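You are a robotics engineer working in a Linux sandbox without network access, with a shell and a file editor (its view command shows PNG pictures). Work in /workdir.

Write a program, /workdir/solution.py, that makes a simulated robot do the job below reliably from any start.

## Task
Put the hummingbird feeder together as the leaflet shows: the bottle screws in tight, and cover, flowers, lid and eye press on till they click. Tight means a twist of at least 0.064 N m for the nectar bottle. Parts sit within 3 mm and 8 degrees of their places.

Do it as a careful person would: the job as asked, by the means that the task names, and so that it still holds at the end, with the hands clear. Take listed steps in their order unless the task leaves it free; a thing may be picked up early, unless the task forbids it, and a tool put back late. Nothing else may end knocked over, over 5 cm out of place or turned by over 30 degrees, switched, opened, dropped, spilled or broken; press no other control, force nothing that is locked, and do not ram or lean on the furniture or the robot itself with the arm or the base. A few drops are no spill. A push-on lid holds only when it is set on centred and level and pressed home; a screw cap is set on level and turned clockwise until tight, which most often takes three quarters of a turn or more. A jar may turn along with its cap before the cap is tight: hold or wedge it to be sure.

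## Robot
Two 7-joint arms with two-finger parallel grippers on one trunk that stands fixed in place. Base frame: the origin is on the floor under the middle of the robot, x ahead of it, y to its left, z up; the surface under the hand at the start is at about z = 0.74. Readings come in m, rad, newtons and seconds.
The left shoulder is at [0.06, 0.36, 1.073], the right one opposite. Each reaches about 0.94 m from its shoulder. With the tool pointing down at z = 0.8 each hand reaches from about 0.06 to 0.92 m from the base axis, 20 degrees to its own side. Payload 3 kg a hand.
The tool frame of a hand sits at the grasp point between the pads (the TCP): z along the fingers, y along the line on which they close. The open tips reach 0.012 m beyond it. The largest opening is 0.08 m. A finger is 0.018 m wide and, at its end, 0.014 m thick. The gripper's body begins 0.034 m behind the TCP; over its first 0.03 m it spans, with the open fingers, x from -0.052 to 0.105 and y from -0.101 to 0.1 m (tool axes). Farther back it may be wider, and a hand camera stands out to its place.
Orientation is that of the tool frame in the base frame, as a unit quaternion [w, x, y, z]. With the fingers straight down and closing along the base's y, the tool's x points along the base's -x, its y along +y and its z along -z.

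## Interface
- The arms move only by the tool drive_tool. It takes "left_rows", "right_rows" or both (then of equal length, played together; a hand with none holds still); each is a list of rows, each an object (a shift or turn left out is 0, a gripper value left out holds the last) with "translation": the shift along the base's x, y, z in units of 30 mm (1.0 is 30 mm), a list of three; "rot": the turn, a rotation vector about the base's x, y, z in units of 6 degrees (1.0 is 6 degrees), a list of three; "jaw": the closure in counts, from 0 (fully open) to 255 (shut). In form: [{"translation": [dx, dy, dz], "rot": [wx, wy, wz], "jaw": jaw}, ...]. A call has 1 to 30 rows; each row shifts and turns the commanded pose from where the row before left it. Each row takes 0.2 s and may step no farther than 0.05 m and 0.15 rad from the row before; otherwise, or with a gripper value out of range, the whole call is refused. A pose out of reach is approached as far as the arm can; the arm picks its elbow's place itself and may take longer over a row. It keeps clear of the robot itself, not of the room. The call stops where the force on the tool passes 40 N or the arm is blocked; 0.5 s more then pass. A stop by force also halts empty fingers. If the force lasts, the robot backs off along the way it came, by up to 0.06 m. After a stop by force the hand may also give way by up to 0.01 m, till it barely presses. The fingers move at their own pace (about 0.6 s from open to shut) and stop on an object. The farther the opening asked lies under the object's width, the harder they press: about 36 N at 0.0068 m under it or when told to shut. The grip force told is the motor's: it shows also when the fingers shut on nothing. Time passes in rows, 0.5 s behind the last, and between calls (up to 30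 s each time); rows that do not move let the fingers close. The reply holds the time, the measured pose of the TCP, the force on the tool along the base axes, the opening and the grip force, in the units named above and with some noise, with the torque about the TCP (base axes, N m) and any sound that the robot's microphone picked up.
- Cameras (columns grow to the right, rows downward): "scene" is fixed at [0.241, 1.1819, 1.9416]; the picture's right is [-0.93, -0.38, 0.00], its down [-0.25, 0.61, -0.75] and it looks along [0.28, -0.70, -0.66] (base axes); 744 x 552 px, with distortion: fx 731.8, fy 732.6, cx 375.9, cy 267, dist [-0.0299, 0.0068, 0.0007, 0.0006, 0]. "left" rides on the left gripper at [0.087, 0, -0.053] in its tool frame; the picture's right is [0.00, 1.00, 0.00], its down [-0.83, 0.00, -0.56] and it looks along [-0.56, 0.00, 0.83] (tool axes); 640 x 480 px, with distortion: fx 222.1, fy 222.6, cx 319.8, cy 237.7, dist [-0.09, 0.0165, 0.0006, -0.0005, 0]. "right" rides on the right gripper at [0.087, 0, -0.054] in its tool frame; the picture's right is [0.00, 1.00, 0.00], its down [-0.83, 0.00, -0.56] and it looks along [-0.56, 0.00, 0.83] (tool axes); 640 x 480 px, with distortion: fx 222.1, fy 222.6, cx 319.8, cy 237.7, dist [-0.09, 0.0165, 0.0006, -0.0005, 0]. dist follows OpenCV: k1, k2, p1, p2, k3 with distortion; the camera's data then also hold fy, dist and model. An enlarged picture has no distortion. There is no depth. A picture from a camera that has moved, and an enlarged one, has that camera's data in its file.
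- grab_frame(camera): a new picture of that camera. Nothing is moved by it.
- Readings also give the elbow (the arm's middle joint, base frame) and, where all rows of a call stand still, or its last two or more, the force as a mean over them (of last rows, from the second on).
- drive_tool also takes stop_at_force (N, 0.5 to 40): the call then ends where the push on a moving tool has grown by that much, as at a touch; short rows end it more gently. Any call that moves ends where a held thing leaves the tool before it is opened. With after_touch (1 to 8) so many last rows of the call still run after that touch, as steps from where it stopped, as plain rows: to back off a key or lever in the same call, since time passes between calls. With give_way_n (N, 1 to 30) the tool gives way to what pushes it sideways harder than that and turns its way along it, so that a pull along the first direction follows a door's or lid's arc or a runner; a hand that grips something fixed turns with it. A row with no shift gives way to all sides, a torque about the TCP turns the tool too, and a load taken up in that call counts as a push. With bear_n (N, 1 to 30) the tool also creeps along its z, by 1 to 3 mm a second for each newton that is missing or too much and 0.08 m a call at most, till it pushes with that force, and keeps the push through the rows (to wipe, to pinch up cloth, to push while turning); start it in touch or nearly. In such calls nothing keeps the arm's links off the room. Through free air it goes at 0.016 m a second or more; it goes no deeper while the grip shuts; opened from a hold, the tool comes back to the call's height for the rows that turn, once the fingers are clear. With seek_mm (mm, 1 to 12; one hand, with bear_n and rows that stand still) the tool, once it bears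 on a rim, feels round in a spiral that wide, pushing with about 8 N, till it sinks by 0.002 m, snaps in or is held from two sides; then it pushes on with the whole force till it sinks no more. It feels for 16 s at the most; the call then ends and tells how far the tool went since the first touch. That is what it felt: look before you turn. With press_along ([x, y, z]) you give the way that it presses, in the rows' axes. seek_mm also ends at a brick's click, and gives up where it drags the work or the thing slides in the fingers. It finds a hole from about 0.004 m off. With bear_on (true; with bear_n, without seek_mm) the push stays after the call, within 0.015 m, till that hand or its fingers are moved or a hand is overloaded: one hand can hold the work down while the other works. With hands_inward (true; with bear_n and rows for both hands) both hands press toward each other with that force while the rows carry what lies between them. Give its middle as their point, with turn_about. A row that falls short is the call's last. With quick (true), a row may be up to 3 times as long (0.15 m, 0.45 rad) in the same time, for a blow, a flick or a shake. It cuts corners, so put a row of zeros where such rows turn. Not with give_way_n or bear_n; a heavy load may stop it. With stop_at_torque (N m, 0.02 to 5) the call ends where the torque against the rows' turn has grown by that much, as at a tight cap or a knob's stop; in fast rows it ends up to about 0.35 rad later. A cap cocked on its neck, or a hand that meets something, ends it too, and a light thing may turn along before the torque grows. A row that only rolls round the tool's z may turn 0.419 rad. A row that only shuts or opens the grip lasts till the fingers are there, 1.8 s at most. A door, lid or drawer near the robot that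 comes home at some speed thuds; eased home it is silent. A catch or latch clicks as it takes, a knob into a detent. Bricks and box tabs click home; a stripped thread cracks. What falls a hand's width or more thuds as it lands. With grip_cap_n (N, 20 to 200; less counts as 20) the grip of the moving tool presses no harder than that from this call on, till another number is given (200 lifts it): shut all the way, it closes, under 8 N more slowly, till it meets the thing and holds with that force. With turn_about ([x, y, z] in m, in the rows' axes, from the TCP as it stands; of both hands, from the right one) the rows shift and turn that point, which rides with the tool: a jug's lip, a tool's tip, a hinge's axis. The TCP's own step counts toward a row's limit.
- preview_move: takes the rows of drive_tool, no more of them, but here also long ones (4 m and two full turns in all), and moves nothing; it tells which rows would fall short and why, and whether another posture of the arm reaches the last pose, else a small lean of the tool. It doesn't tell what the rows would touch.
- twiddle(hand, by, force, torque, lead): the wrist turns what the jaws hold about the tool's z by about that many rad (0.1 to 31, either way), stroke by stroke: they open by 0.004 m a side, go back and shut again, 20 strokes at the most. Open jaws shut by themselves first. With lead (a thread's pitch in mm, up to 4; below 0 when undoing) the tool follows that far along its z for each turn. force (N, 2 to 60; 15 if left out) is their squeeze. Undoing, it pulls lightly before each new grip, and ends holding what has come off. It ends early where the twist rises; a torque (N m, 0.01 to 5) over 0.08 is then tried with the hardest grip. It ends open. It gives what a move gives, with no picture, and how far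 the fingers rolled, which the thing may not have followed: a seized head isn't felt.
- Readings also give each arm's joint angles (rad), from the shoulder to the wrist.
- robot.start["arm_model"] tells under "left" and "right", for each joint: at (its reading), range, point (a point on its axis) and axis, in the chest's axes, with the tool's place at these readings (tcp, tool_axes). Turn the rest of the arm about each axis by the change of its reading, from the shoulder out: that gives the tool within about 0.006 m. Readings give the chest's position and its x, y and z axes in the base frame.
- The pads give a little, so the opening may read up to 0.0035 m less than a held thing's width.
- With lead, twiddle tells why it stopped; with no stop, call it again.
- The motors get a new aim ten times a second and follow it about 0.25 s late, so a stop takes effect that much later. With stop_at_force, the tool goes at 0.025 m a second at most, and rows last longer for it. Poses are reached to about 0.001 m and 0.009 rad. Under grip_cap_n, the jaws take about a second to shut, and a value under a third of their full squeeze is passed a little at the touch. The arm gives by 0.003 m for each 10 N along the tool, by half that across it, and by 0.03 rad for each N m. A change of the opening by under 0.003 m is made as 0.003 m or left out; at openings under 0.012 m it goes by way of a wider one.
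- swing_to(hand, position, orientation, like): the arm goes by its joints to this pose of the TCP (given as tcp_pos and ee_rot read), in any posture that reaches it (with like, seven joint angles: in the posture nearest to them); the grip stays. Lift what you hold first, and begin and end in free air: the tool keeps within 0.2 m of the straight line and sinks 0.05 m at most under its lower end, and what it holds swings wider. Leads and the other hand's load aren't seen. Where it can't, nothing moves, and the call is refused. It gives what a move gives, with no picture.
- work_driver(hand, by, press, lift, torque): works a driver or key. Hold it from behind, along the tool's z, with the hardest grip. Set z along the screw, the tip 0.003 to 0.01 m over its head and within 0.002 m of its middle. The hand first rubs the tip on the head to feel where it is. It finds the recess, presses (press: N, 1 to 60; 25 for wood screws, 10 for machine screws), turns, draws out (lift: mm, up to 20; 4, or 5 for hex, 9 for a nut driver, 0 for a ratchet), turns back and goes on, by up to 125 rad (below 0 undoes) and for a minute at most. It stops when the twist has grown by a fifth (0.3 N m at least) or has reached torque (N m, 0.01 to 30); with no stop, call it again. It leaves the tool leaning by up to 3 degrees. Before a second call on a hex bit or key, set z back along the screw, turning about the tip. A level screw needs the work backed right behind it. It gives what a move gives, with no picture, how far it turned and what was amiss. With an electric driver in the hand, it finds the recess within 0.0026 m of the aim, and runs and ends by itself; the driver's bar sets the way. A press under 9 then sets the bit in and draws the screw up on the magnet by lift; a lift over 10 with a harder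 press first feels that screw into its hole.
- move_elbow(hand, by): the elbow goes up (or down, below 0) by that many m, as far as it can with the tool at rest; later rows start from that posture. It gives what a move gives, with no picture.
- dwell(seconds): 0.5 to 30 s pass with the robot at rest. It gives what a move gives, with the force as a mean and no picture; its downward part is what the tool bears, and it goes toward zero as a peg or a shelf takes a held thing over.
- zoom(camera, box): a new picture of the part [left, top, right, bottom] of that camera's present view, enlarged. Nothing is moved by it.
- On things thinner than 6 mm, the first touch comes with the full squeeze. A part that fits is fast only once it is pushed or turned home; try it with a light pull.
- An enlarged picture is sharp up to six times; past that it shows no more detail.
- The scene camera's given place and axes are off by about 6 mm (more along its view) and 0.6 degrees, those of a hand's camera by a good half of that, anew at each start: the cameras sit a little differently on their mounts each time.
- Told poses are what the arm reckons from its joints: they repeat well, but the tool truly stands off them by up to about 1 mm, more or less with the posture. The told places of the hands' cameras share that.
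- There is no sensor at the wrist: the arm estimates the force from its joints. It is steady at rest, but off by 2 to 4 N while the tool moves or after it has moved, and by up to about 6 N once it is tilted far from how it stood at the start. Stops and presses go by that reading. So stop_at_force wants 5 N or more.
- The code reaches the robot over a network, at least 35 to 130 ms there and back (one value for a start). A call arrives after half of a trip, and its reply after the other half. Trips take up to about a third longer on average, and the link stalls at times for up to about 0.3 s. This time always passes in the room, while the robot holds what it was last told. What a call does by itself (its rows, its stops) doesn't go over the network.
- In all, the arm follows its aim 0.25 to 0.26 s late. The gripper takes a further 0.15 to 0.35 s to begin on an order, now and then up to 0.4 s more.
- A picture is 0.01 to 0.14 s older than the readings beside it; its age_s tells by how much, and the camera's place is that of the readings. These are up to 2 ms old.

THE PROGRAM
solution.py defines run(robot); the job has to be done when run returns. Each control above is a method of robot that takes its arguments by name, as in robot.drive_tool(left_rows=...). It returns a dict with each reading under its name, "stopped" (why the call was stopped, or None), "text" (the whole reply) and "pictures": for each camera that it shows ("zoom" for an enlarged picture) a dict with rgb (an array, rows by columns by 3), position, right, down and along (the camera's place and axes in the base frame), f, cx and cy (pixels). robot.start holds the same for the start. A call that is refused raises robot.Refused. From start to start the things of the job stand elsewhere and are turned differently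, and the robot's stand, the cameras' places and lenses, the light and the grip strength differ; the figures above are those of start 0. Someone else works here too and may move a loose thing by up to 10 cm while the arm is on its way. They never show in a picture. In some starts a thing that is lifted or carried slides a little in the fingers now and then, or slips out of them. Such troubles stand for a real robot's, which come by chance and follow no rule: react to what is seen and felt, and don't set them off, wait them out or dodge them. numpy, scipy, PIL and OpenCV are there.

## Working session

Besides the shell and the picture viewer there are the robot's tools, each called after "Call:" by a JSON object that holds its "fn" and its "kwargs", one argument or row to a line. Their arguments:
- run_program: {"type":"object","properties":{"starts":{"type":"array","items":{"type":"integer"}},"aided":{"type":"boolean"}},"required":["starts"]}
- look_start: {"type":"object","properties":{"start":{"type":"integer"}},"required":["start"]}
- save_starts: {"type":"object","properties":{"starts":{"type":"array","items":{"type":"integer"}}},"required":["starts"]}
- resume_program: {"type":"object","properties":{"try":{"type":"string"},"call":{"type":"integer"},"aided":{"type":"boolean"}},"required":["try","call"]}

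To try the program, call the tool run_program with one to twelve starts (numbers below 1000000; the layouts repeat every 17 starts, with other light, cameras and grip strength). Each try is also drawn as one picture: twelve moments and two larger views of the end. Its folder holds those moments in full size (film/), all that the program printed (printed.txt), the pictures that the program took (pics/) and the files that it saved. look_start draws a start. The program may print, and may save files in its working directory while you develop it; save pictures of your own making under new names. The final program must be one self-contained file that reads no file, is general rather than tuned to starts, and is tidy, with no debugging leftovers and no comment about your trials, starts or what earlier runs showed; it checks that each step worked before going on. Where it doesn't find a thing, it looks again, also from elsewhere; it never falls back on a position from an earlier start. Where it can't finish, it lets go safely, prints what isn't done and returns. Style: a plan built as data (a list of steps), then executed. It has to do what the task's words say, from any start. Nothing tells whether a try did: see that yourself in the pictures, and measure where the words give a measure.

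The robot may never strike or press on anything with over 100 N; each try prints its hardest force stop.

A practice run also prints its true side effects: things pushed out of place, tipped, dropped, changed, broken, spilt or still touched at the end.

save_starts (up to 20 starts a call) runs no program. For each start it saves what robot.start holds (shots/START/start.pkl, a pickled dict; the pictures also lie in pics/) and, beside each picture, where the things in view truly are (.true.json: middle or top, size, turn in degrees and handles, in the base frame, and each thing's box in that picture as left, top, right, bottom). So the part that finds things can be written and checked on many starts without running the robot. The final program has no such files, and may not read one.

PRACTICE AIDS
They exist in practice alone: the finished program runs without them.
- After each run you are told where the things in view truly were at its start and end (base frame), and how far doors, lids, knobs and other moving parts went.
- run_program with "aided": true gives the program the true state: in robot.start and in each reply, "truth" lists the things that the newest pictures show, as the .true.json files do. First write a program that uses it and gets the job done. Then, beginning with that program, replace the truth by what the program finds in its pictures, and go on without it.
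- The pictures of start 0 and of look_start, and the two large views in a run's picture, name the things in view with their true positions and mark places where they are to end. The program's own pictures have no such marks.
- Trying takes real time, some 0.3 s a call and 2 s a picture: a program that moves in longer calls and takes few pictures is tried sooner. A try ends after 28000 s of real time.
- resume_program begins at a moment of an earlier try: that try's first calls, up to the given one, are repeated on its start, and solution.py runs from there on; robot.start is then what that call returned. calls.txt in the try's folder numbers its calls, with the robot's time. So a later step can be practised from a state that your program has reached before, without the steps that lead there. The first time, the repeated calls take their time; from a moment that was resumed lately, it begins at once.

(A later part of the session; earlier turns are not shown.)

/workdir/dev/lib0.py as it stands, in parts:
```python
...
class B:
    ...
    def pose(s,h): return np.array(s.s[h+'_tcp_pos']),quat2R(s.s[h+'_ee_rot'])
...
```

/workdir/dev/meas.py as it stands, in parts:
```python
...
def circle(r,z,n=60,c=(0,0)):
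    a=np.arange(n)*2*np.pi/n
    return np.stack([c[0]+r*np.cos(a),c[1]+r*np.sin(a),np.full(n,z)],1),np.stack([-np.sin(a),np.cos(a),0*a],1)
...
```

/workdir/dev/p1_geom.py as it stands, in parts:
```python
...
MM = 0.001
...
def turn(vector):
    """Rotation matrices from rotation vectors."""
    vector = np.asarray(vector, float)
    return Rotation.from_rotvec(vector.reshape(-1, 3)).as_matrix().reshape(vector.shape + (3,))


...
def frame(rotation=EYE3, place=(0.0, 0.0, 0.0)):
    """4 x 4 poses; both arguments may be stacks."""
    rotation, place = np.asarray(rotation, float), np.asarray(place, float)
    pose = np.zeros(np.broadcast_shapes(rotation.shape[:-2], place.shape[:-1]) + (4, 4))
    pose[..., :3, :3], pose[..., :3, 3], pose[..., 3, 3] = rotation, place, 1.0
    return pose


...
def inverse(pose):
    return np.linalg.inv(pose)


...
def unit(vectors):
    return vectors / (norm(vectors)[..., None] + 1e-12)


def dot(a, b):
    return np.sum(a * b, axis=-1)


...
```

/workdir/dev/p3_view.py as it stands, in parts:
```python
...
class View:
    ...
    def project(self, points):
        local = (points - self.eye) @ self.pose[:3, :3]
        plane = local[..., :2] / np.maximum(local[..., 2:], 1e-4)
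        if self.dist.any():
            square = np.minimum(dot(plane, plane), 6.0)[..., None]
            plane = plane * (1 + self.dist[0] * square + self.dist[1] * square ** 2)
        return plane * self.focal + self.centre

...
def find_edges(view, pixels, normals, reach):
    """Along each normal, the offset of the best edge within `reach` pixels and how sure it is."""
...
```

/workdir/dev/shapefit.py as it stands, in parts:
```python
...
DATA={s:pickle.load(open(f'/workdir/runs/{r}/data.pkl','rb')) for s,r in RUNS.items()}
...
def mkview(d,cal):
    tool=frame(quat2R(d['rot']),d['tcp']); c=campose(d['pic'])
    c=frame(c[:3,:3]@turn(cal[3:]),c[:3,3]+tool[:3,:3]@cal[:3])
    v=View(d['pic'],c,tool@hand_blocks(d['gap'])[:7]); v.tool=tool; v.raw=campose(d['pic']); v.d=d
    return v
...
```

View /tmp/a.png

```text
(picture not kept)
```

```bash
cd /workdir/dev; cat > /tmp/f.py <<'E'
exec(open('/workdir/dev/shapefit.py').read())
CAL=pickle.load(open('/workdir/dev/cal.pkl','rb'))
ims=[]
for s,ks in ((4,(1,3)),(15,(1,3))):
    D=[d for d in DATA[s] if d['tag']=='fing']
    for k in ks:
        d=D[k]; print(d['gap'],d['pic']['f']); ims.append(cv2.resize(d['pic']['rgb'],(960,720),interpolation=cv2.INTER_CUBIC))
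cv2.imwrite('/tmp/a.png',np.vstack([np.hstack(ims[:2]),np.hstack(ims[2:])])[...,::-1])
E
python3 /tmp/f.py
```

```text
0.0 814.2
0.0801 456.3
0.0 814.2
0.0798 456.3
```

View /tmp/a.png

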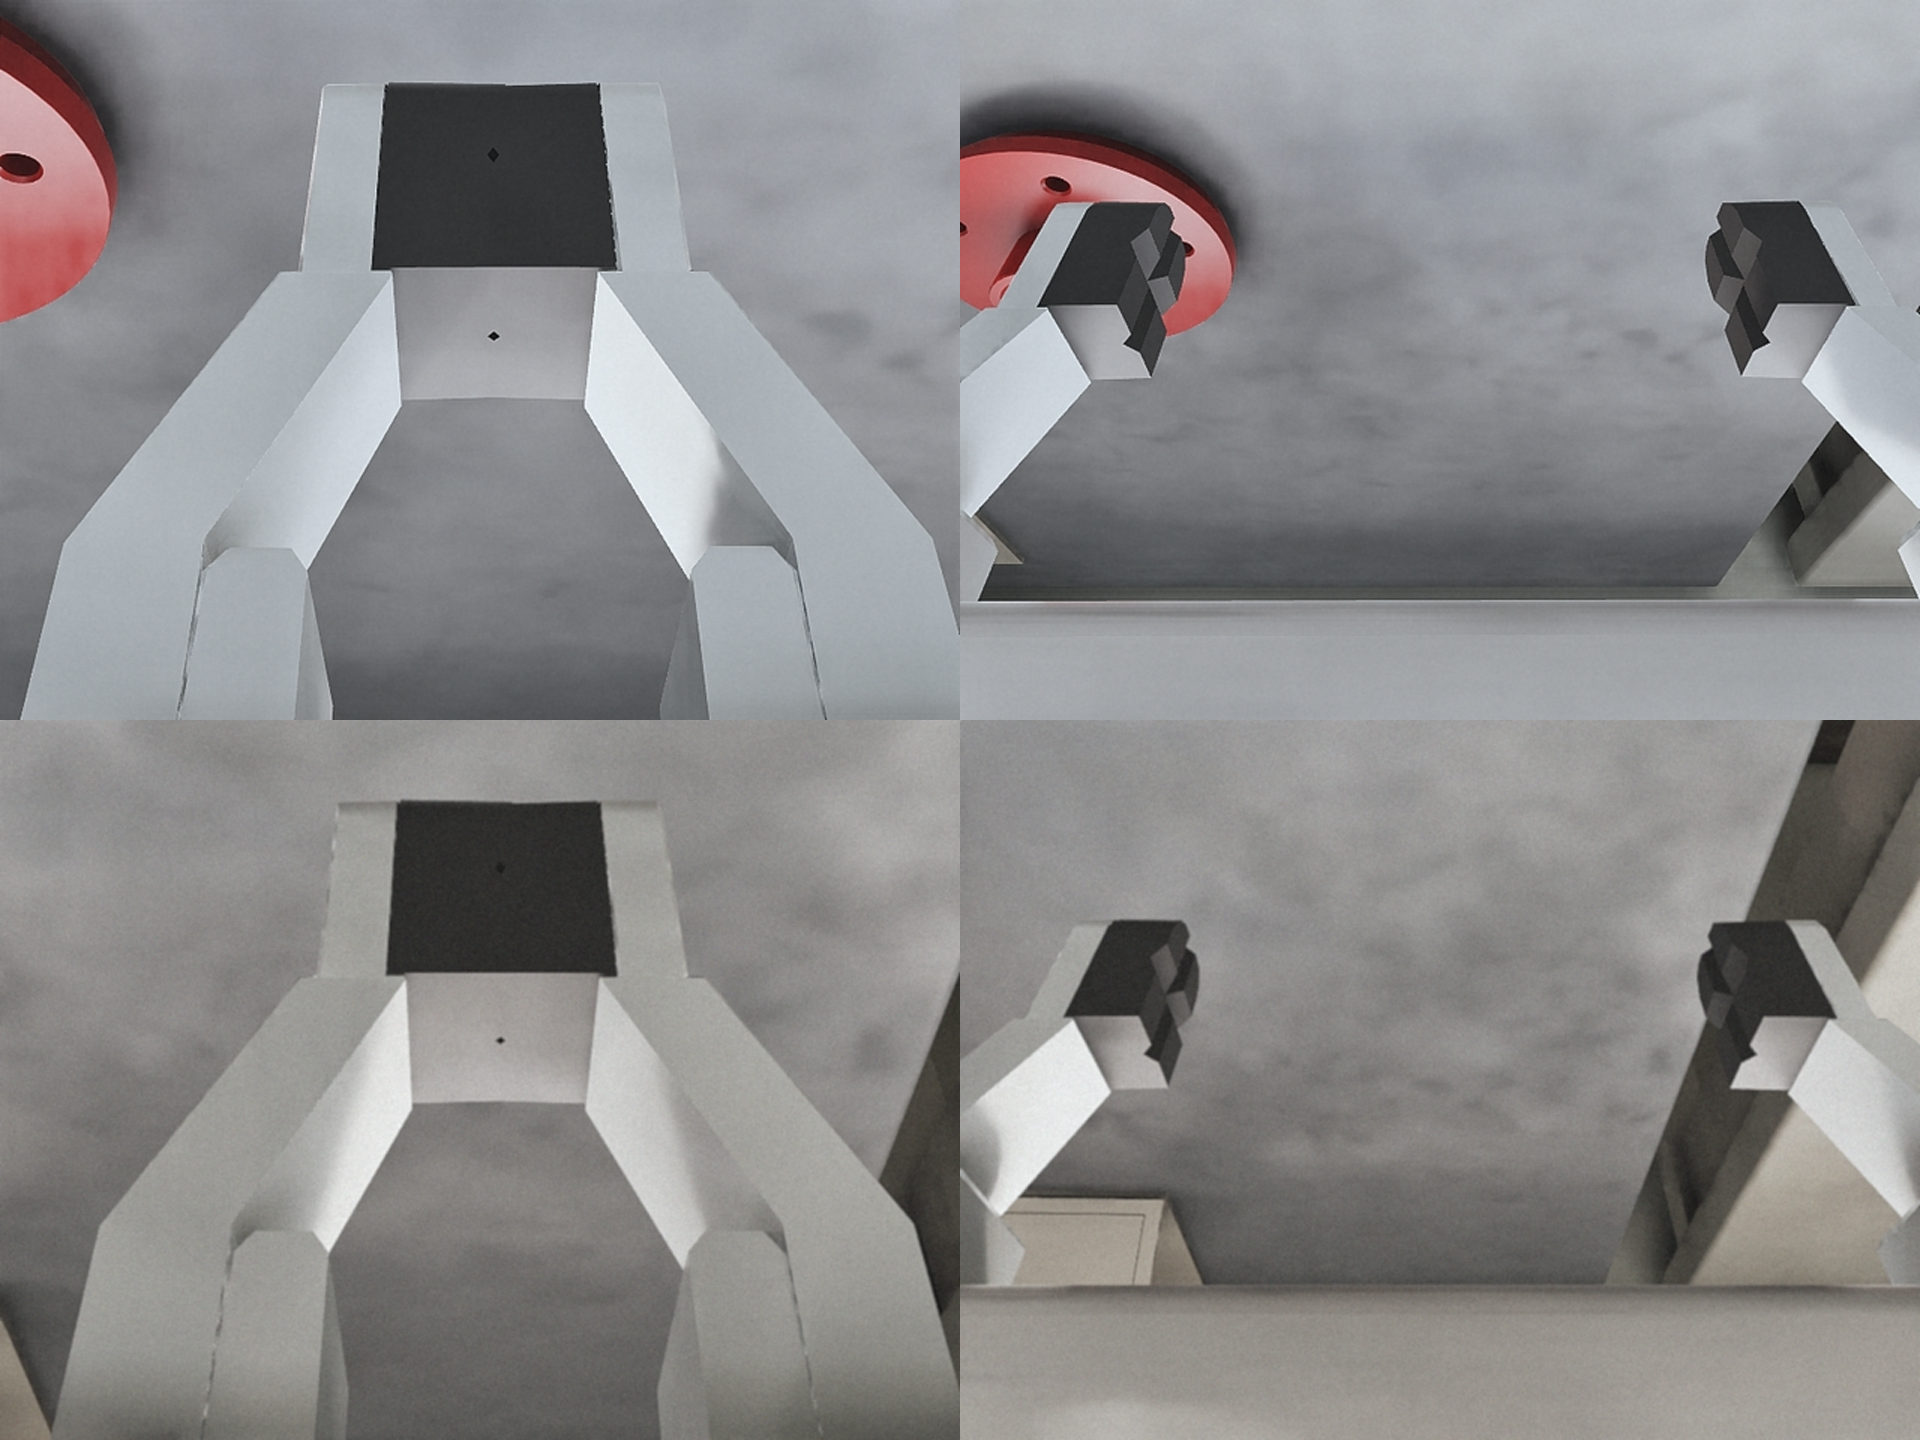

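```bash
cd /workdir/dev; cat > m7.py <<'E'
exec(open('shapefit.py').read())
from scipy.optimize import least_squares
CAL=pickle.load(open('cal.pkl','rb'))
V0=dict(T=(9,1.5,9),A=(9,8,9),B=(9,8,-7.5),C=(9,0.5,-7.5),D=(-9,0.5,-7.5),E=(-10.5,7.5,-7.5),F=(10.5,7,-7.8),G=(10.5,18,-25),H=(-10.5,18,-25),I=(10.5,14.5,-7.8),J=(10.5,26,-25))
SEG=['TA','AB','BC','DE','EH','FG','IJ']
names=list(V0)
def segs(p,gap):
    out=[]
    for k,sg in enumerate((1,-1)):
        v=dict(zip(names,p[k*33:k*33+33].reshape(-1,3)))
        for a,b in SEG: out.append([(v[c]+[0,gap*500,0])*[1,sg,1] for c in (a,b)])
    out.append([[p[66],-35,p[67]],[p[66],35,p[67]]])
    return np.array(out)*MM
p0=np.concatenate([np.array([V0[n] for n in names]).ravel()]*2+[[19,-35]]).astype(float)
views=[]
for gi,s in enumerate(CAL):
    for d in DATA[s]:
        if d['tag']=='fing':
            v=mkview(d,CAL[s]); v.local=inverse(v.tool)@v.pose; v.gi=gi; v.gap=0.08 if d['gap']>0.079 else d['gap']; views.append(v)
tt=np.linspace(0.12,0.88,9)
def proj(v,p,c):
    v.pose=frame(v.local[:3,:3]@turn(c[3:]),v.local[:3,3]+c[:3]); v.eye=v.pose[:3,3]
    S=segs(p,v.gap); e=v.project(S); px=e[:,:1]+tt[:,None]*(e[:,1:]-e[:,:1]); n=unit(e[:,1]-e[:,0])[:,::-1]*[-1,1]
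    return px.reshape(-1,2),np.repeat(n,len(tt),0)
def show(p,C):
    ims=[]
    for v in [views[k] for k in (1,3,9,10)]:
        im=v.rgb.copy(); px,_=proj(v,p,C[v.gi])
        for q in px: cv2.circle(im,(int(q[0]*16),int(q[1]*16)),20,(0,255,0),-1,cv2.LINE_AA,4)
        ims.append(im)
    cv2.imwrite('/tmp/a.png',np.vstack([np.hstack(ims[:2]),np.hstack(ims[2:])])[...,::-1])
x=np.concatenate([p0,np.zeros(24)])
for reach in (1.2,0.8,0.6,0.4,0.3,0.3):
    obs=[]
    for v in views:
        px,n=proj(v,x[:68],x[68:].reshape(4,6)[v.gi]*1e-3); m,sure=find_edges(v,px,n,max(2,reach*v.focal[0]/100))
        ok=((px>3)&(px<v.size-4)).all(1); obs.append((px+m[:,None]*n,np.sqrt(sure)*ok))
    def res(x):
        r=[(x[:68]-p0)/1.5,(x[68:].reshape(4,6)/[.3,.3,.5,1.5,1.5,1.5]).ravel()]
        for v,(q,w) in zip(views,obs):
            px,n=proj(v,x[:68],x[68:].reshape(4,6)[v.gi]*1e-3); e=dot(px-q,n)*w; s=reach*2; r.append(np.sign(e)*np.sqrt(np.log1p((e/s)**2))*s/0.6)
        return np.concatenate(r)
    x=least_squares(res,x,max_nfev=8).x; print(np.median(abs(res(x)[92:]))*0.6)
print(dict(zip(names,np.hstack([x[:33].reshape(-1,3),x[33:66].reshape(-1,3)]).round(2).tolist())),x[66:68]); print(x[68:].reshape(4,6))
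show(x[:68],x[68:].reshape(4,6)*1e-3); np.save('fing.npy',x)
E
python3 m7.py
```

```text
0.712257205487789
0.40969338119668924
0.2613483309138674
0.2012277163645648
0.17918949903129713
0.18919811094186936
{'T': [9.41, 1.45, 8.58, 8.74, 1.6, 9.27], 'A': [9.95, 7.79, 8.35, 10.21, 8.45, 8.15], 'B': [10.28, 7.72, -6.94, 10.55, 8.38, -6.81], 'C': [11.92, 1.33, -6.85, 11.59, 0.85, -7.41], 'D': [-9.12, 0.47, -8.23, -9.12, 0.43, -7.9], 'E': [-7.32, 7.37, -8.83, -7.42, 8.8, -9.97], 'F': [9.98, 7.17, -7.89, 9.78, 7.63, -7.73], 'G': [15.5, 14.76, -24.82, 15.11, 15.71, -24.64], 'H': [-8.55, 17.01, -25.7, -7.98, 17.14, -25.55], 'I': [13.64, 12.76, -8.59, 14.0, 13.18, -8.34], 'J': [14.94, 23.21, -26.32, 15.22, 23.68, -26.05]} [ 17.21 -35.15]
[[-0.22 -0.13  0.24  2.42 -1.38  3.06]
 [-0.34 -0.07  0.26 -1.98  0.18 -3.47]
 [-1.2  -0.3  -0.16  1.12 -1.03  2.44]
 [ 0.01  0.68  0.69 -2.52  1.5  -1.04]]
```

View /tmp/a.png

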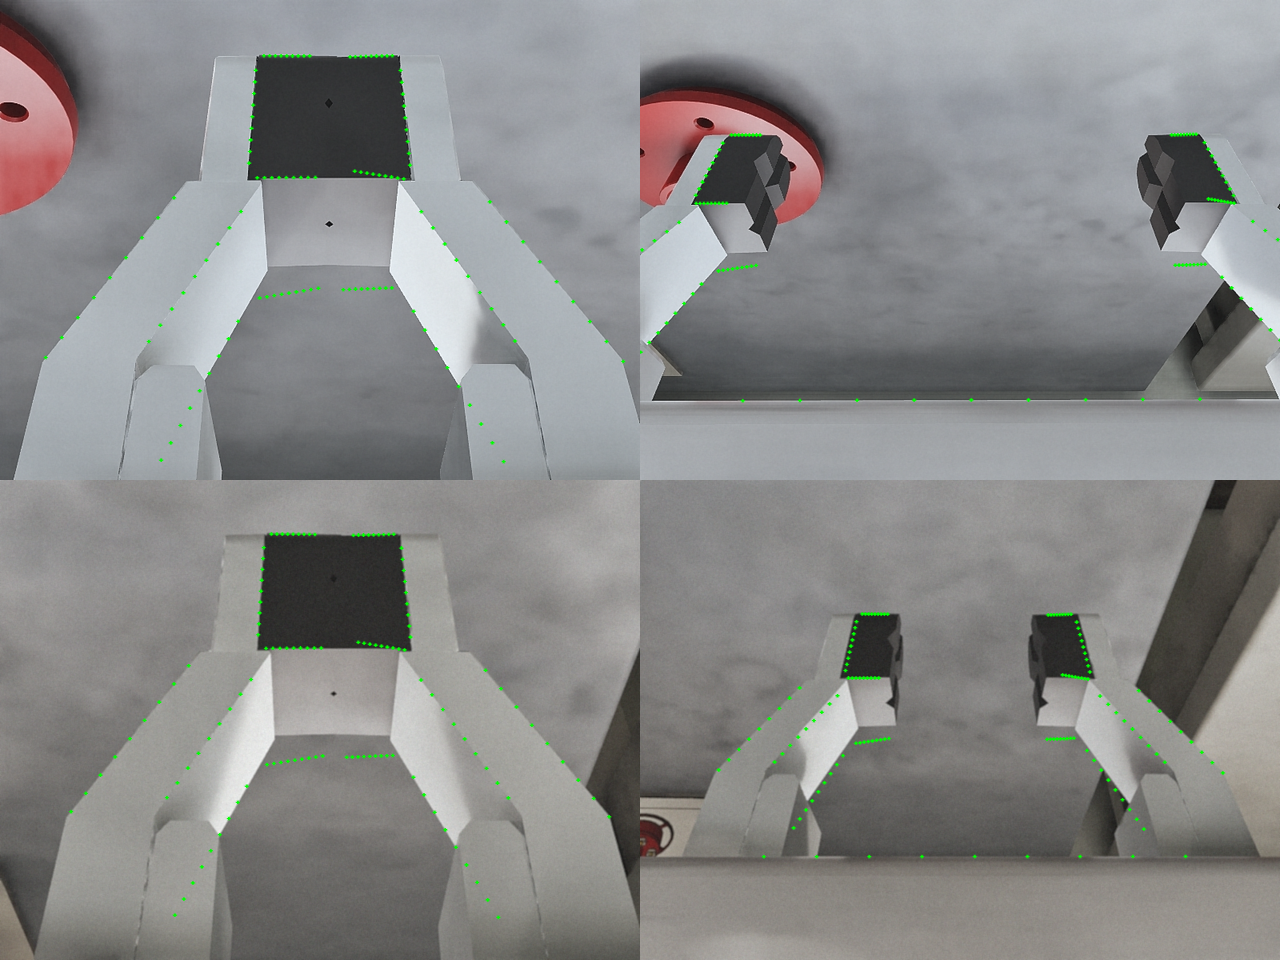

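```bash
cd /workdir/dev; python3 - <<'E'
s=open('m7.py').read()
s=s.replace("x=np.concatenate([p0,np.zeros(24)])","""PX0=dict(T=((560,84),(430,84)),A=((599,83),(388,84)),B=((616,268),(372,270)),C=((510,267),(478,268)),D=((500,398),(486,398)),E=((585,408),(402,405)),F=((598,272),(392,273)),G=((791,540),(205,543)),H=((690,578),(307,569)),I=((707,272),(279,272)),J=((933,541),(64,545)))
PX8=dict(A=((1800,202),(1088,203)),B=((1851,305),(1038,307)),F=((1842,305),(1050,308)),E=((1802,381),(1091,380)))
def ray(v,q): return v.local[:3,:3]@np.append((np.array(q)/1.5-0.17-v.centre)/v.focal,1)
for n in PX8:
    for k,sg in enumerate((1,-1)):
        o=views[1].local[:3,3]; a=ray(views[1],PX0[n][k]); b=ray(views[3],np.array(PX8[n][k])-[960,0])
        t=np.linalg.lstsq(np.stack([a,-b],1),-np.array([0,sg*0.04,0]),rcond=None)[0]; print(n,(o+a*t[0])/MM)
for k,sg in enumerate((1,-1)):
    for i,n in enumerate(names):
        o=views[1].local[:3,3]; a=ray(views[1],PX0[n][k]); X=-9.5e-3 if n in 'DEH' else 9.5e-3
        p0[k*33+3*i:k*33+3*i+3]=(o+a*(X-o[0])/a[0])/MM*[1,sg,1]
x=np.concatenate([p0,np.zeros(24)])""")
open('m7.py','w').write(s)
E
python3 m7.py; python3 -c "
exec(open('shapefit.py').read())
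for s in DATA: print([d['gap'] for d in DATA[s] if d['tag']=='fing'])"
```

```text
A [10.08  8.19  7.89]
A [11.14 -7.77  6.95]
B [ 9.41  8.16 -6.62]
B [10.09 -8.04 -7.17]
F [ 9.55  6.92 -6.99]
F [ 9.8  -6.73 -7.21]
E [-6.92  6.88 -7.81]
E [-6.92 -6.58 -7.59]
0.3619162807821424
0.22526919013088978
0.21209290888754526
0.19043632660229612
0.18233195995303664
0.17968267895476142
{'T': [9.09, 5.64, 8.85, 8.5, 6.71, 9.41], 'A': [10.02, 7.81, 8.13, 10.23, 8.42, 7.93], 'B': [10.24, 7.77, -6.78, 10.57, 8.35, -6.99], 'C': [11.11, 1.36, -7.27, 10.87, 1.11, -7.1], 'D': [-7.37, 0.55, -6.54, -7.53, 0.14, -6.42], 'E': [-7.07, 6.11, -6.86, -6.93, 6.8, -6.92], 'F': [9.67, 6.71, -6.99, 10.58, 6.67, -6.98], 'G': [15.04, 13.31, -22.13, 12.06, 15.88, -22.87], 'H': [-8.01, 12.73, -18.25, -7.8, 12.72, -17.29], 'I': [13.46, 12.26, -7.71, 10.02, 14.29, -6.76], 'J': [14.89, 21.65, -23.87, 15.67, 20.8, -22.1]} [ 16.67 -35.16]
[[-0.19 -0.1   0.12  2.   -1.35  3.05]
 [-0.31 -0.    0.08 -2.05 -0.26 -3.72]
 [-1.21 -0.27 -0.38  1.9  -1.19  2.33]
 [ 0.11  0.73  0.53 -3.23  1.3  -1.18]]
[0.0, 0.0, 0.03, 0.0801]
[0.0, 0.0, 0.0299, 0.08]
[0.0, 0.0, 0.03, 0.0798]
[0.0, 0.0, 0.0299, 0.0799]
```

View /tmp/a.png

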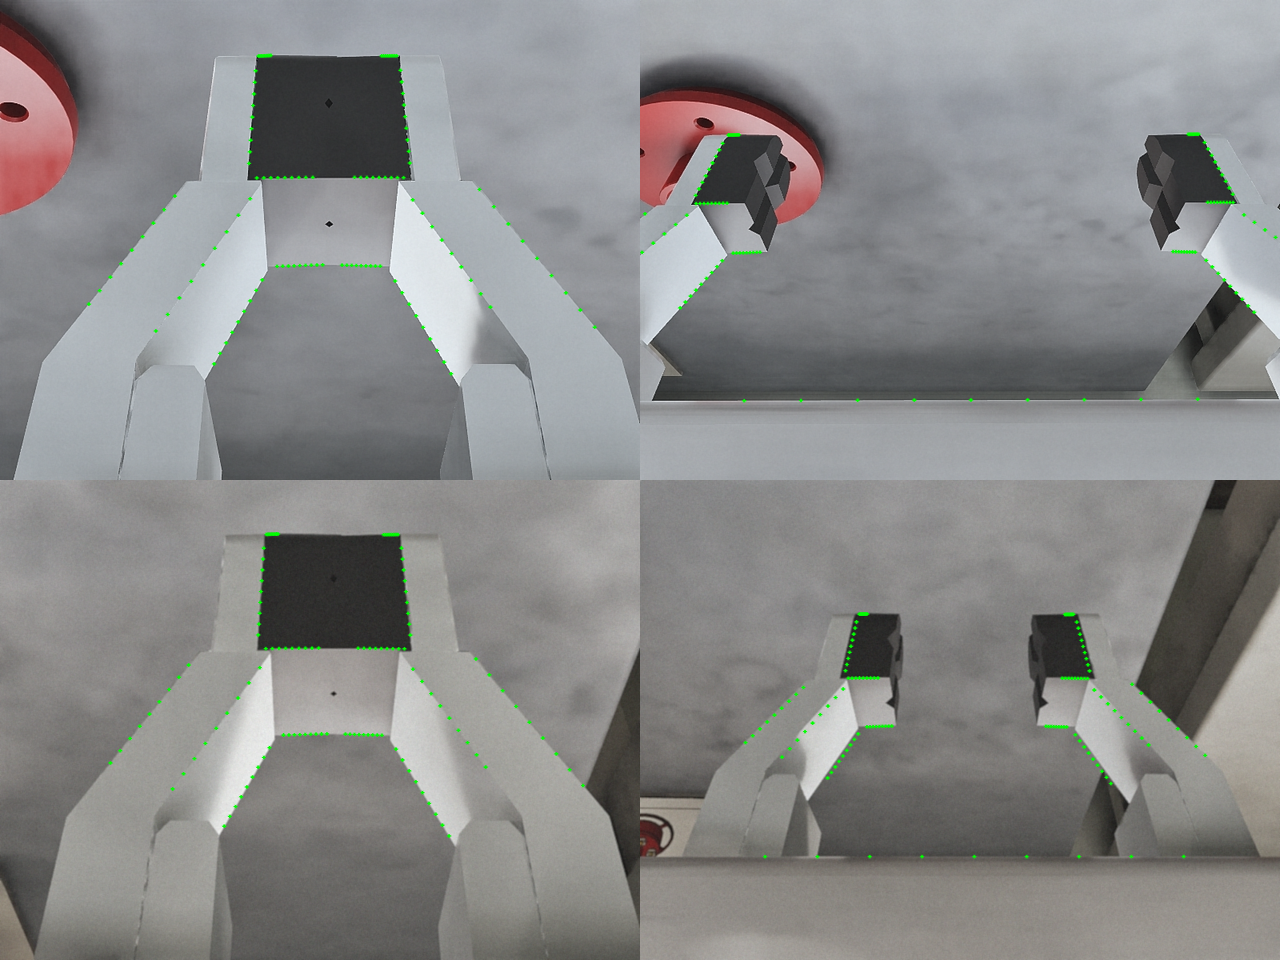

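```bash
cd /workdir && ls && ls dev runs shots && wc -l dev/*.py && cat dev/p1_geom.py
```

```text
dev
mont.py
pics
runs
shots
solution.py
start0
tools_layout.py
dev:
cal.pkl
cal4.npy
e1.py
e10.py
e11.py
e12.py
e13.py
e14.py
e2.py
e3.py
e4.py
e5.py
e6.py
e7.py
e8.py
e9.py
fing.npy
lib0.py
m1.py
m2.py
m3.py
m4.py
m5.py
m6.py
m7.py
meas.py
p1_geom.py
p3_view.py
shapefit.py

runs:
002_start16
003_start2
004_start4
005_start4
006_start12
006_start15
006_start9
007_start2
008_start2
009_start2
010_start2
011_start2
012_start2
013_start2
014_start2
015_start2
016_start2

shots:
0
1
10
11
12
13
14
15
16
2
3
4
5
6
7
8
9
   26 dev/e1.py
   15 dev/e10.py
   20 dev/e11.py
   17 dev/e12.py
   28 dev/e13.py
   24 dev/e14.py
   43 dev/e2.py
   33 dev/e3.py
   36 dev/e4.py
   35 dev/e5.py
   29 dev/e6.py
   14 dev/e7.py
    7 dev/e8.py
    6 dev/e9.py
   69 dev/lib0.py
   22 dev/m1.py
   34 dev/m2.py
   17 dev/m3.py
   18 dev/m4.py
   24 dev/m5.py
   49 dev/m6.py
   56 dev/m7.py
   80 dev/meas.py
  207 dev/p1_geom.py
  171 dev/p3_view.py
   66 dev/shapefit.py
 1146 total
import itertools
from dataclasses import dataclass, field

import cv2
import numpy as np
from scipy.spatial.transform import Rotation

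MM = 0.001
DEG = np.pi / 180
UP = np.array([0.0, 0.0, 1.0])
EYE3 = np.eye(3)
DOWN = np.diag([-1.0, 1.0, -1.0])  # fingers down, closing along y, camera towards the robot
SIDES = ("left", "right")


class Setback(Exception):
    """A step did not work out; looking again and trying anew may help."""


# ---------------------------------------------------------------- geometry

def turn(vector):
    """Rotation matrices from rotation vectors."""
    vector = np.asarray(vector, float)
    return Rotation.from_rotvec(vector.reshape(-1, 3)).as_matrix().reshape(vector.shape + (3,))


def about(axis, angle):
    return turn(np.multiply.outer(angle, np.asarray(axis, float)))


def frame(rotation=EYE3, place=(0.0, 0.0, 0.0)):
    """4 x 4 poses; both arguments may be stacks."""
    rotation, place = np.asarray(rotation, float), np.asarray(place, float)
    pose = np.zeros(np.broadcast_shapes(rotation.shape[:-2], place.shape[:-1]) + (4, 4))
    pose[..., :3, :3], pose[..., :3, 3], pose[..., 3, 3] = rotation, place, 1.0
    return pose


def shifted(pose, shift):
    return frame(pose[..., :3, :3], pose[..., :3, 3] + shift)


def inverse(pose):
    return np.linalg.inv(pose)


def apply(pose, points):
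    return points @ np.swapaxes(pose[..., :3, :3], -1, -2) + pose[..., None, :3, 3]


def spot(pose, point):
    return pose[..., :3, :3] @ np.asarray(point, float) + pose[..., :3, 3]


def norm(vectors):
    return np.linalg.norm(vectors, axis=-1)


def unit(vectors):
    return vectors / (norm(vectors)[..., None] + 1e-12)


def dot(a, b):
    return np.sum(a * b, axis=-1)


def angle_between(a, b):
    return np.arctan2(norm(np.cross(a, b)), dot(a, b))


def wrap(angle, period=2 * np.pi):
    return (angle + period / 2) % period - period / 2


def heading(vector):
    return np.arctan2(vector[..., 1], vector[..., 0])


def level(angle):
    """Horizontal unit vectors."""
    return np.stack([np.cos(angle), np.sin(angle), np.zeros_like(angle)], -1)


def swing(a, b):
    """The shortest rotation vector that takes direction a to direction b."""
    return unit(np.cross(a, b)) * angle_between(a, b)[..., None]


def grid(*axes):
    return np.stack(np.meshgrid(*axes, indexing="ij"), -1).reshape(-1, len(axes))


# ---------------------------------------------------------------- shapes

class Piece:
    """A profile of (radius, height) in mm, swept round the z axis of `at`.

    The profile runs with the material on its left. `lobes` gives it five petals, `marks`
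    are profile points that always show as a ring; a `hole` is cut from the pieces before it
    and shows only its marks.
    """

    CELL = 0.1

    def __init__(self, profile, sides=48, at=np.eye(4), lobes=0.0, marks=(), hole=False):
        profile = np.array(profile, float)
        self.sides, self.lobes, self.hole, self.into = sides, lobes, hole, inverse(at)
        angles = np.arange(sides) * 2 * np.pi / sides
        rim = level(angles) * (1 + lobes * np.cos(5 * angles))[:, None]
        corner = apply(at, (profile[:, :1, None] * rim + profile[:, 1:, None] * UP) * MM)
        beside = np.roll(corner, -1, 1)
        normal = unit(np.cross(beside[1:] - corner[:-1], corner[1:] - beside[:-1]) / MM ** 2)
        closed = np.allclose(profile[0], profile[-1])
        below = np.concatenate([normal[-1:] if closed else normal[:1], normal[:-1]])
        marked = np.isin(np.arange(len(normal)), marks).repeat(sides)
        self.start = np.concatenate([corner[:-1], corner[:-1]]).reshape(-1, 3)
        self.end = np.concatenate([beside[:-1], corner[1:]]).reshape(-1, 3)
        self.faces = np.stack([np.concatenate([normal, normal]).reshape(-1, 3),
                               np.concatenate([below, np.roll(normal, 1, 1)]).reshape(-1, 3)], 1)
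        self.crease = dot(self.faces[:, 0], self.faces[:, 1]) < np.cos(38 * DEG)
        self.crease[:len(marked)] |= marked
        if hole:
            self.start, self.end, self.faces, self.crease = (
                edges[:len(marked)][marked] for edges in (self.start, self.end, self.faces, self.crease))
        self.floor = profile[:, 1].min() - 1
        cells = np.round((profile - [0, self.floor]) / self.CELL).astype(np.int32)
        self.section = np.zeros(cells.max(0)[::-1] + 10, np.uint8)
        cv2.fillPoly(self.section, [cells], 1)
        self.section = (cv2.dilate if hole else cv2.erode)(self.section, np.ones((5, 5)))

    def holds(self, points):
        local = apply(self.into, points) / MM
        radius = np.hypot(local[..., 0], local[..., 1])
        if self.lobes:
            radius /= 1 + self.lobes * np.cos(5 * heading(local))
        elif self.sides < 30:
            half = np.pi / self.sides
            radius *= np.cos(heading(local) % (2 * half) - half) / np.cos(half)
        rows, columns = self.section.shape
        row = np.clip((local[..., 2] - self.floor) / self.CELL, 0, rows - 1).astype(int)
        return self.section[row, np.minimum(radius / self.CELL, columns - 1).astype(int)] > 0


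class Shape:
    """Pieces joined into one body, which can tell its outline from any viewpoint."""

    def __init__(self, pieces, step, clear=False):
        self.pieces, self.clear = pieces, clear
        start, end, faces, crease = (np.concatenate([getattr(piece, name) for piece in pieces])
                                     for name in ("start", "end", "faces", "crease"))
        length = norm(end - start)
        count = np.ceil(length / (step * MM) - 1e-3).astype(int)
        self.edge = np.repeat(np.arange(len(count)), count)
        self.share = (np.arange(len(self.edge)) - (np.cumsum(count) - count)[self.edge] + 0.5) / count[self.edge]
        self.points = start[self.edge] + self.share[:, None] * (end - start)[self.edge]
        self.tangents = unit(end - start)[self.edge]
        self.lengths = (length / np.maximum(count, 1))[self.edge]
        self.faces, self.crease = faces[self.edge], crease[self.edge]
        low, high = self.points.min(0), self.points.max(0)
        self.middle = np.array([0, 0, (low[2] + high[2]) / 2])
        self.radius = norm(self.points - self.middle).max()

    def holds(self, points):
        inside = np.zeros(points.shape[:-1], bool)
        for piece in self.pieces:
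            inside = inside & ~piece.holds(points) if piece.hole else inside | piece.holds(points)
        return inside

    def hides(self, points, eye):
        """Which points are hidden from the eye by this body (all in the body's frame)."""
        hidden = np.zeros(len(points), bool)
        ray = unit(eye - points)
        nearest = dot(self.middle - points, ray)
        half = self.radius ** 2 - norm(points + ray * nearest[:, None] - self.middle) ** 2
        near = np.flatnonzero((half > 0) & (nearest > -self.radius))
        if len(near) and not self.clear:
            enter = np.maximum(nearest[near] - np.sqrt(half[near]), 0.4 * MM)
            leave = np.maximum(nearest[near] + np.sqrt(half[near]), enter)
            depth = enter[:, None] + (leave - enter)[:, None] * np.linspace(0, 1, 40) ** 1.6
            hidden[near] = self.holds(points[near, None] + ray[near, None] * depth[..., None]).any(1)
        return hidden

    def outline(self, eye, most):
        """Indices of up to `most` evenly spread points on the edges that show, and which are silhouette."""
        ray = unit(eye - self.points)
        facing = np.einsum("nij,nj->ni", self.faces, ray) > 0
        silhouette = facing[:, 0] != facing[:, 1]
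        index = np.flatnonzero(silhouette | (self.crease & (facing[:, 0] | self.clear)))
        run = np.cumsum(self.lengths[index] * norm(np.cross(self.tangents[index], ray[index])))
        index = index[np.unique(np.searchsorted(run, (np.arange(most) + 0.5) / most * run[-1]))]
        index = index[~self.hides(self.points[index], eye)]
        return index, silhouette[index]


def torus(radius, tube, sides, at):
    angles = np.linspace(0, 2 * np.pi, 13)
    return Piece(np.stack([radius + tube * np.cos(angles), tube * np.sin(angles)], 1), sides, at)


def box(x, y, z, at=np.eye(4)):
    """A block between the given (low, high) bounds in mm."""
    stretch = np.diag([(x[1] - x[0]) / 10, (y[1] - y[0]) / 10, 1.0]) @ about(UP, 45 * DEG)
    side = 10 / np.sqrt(2)
    return Piece([(0, z[0]), (side, z[0]), (side, z[1]), (0, z[1])], 4,
                 at @ frame(stretch, np.array([np.mean(x), np.mean(y), 0]) * MM))
```

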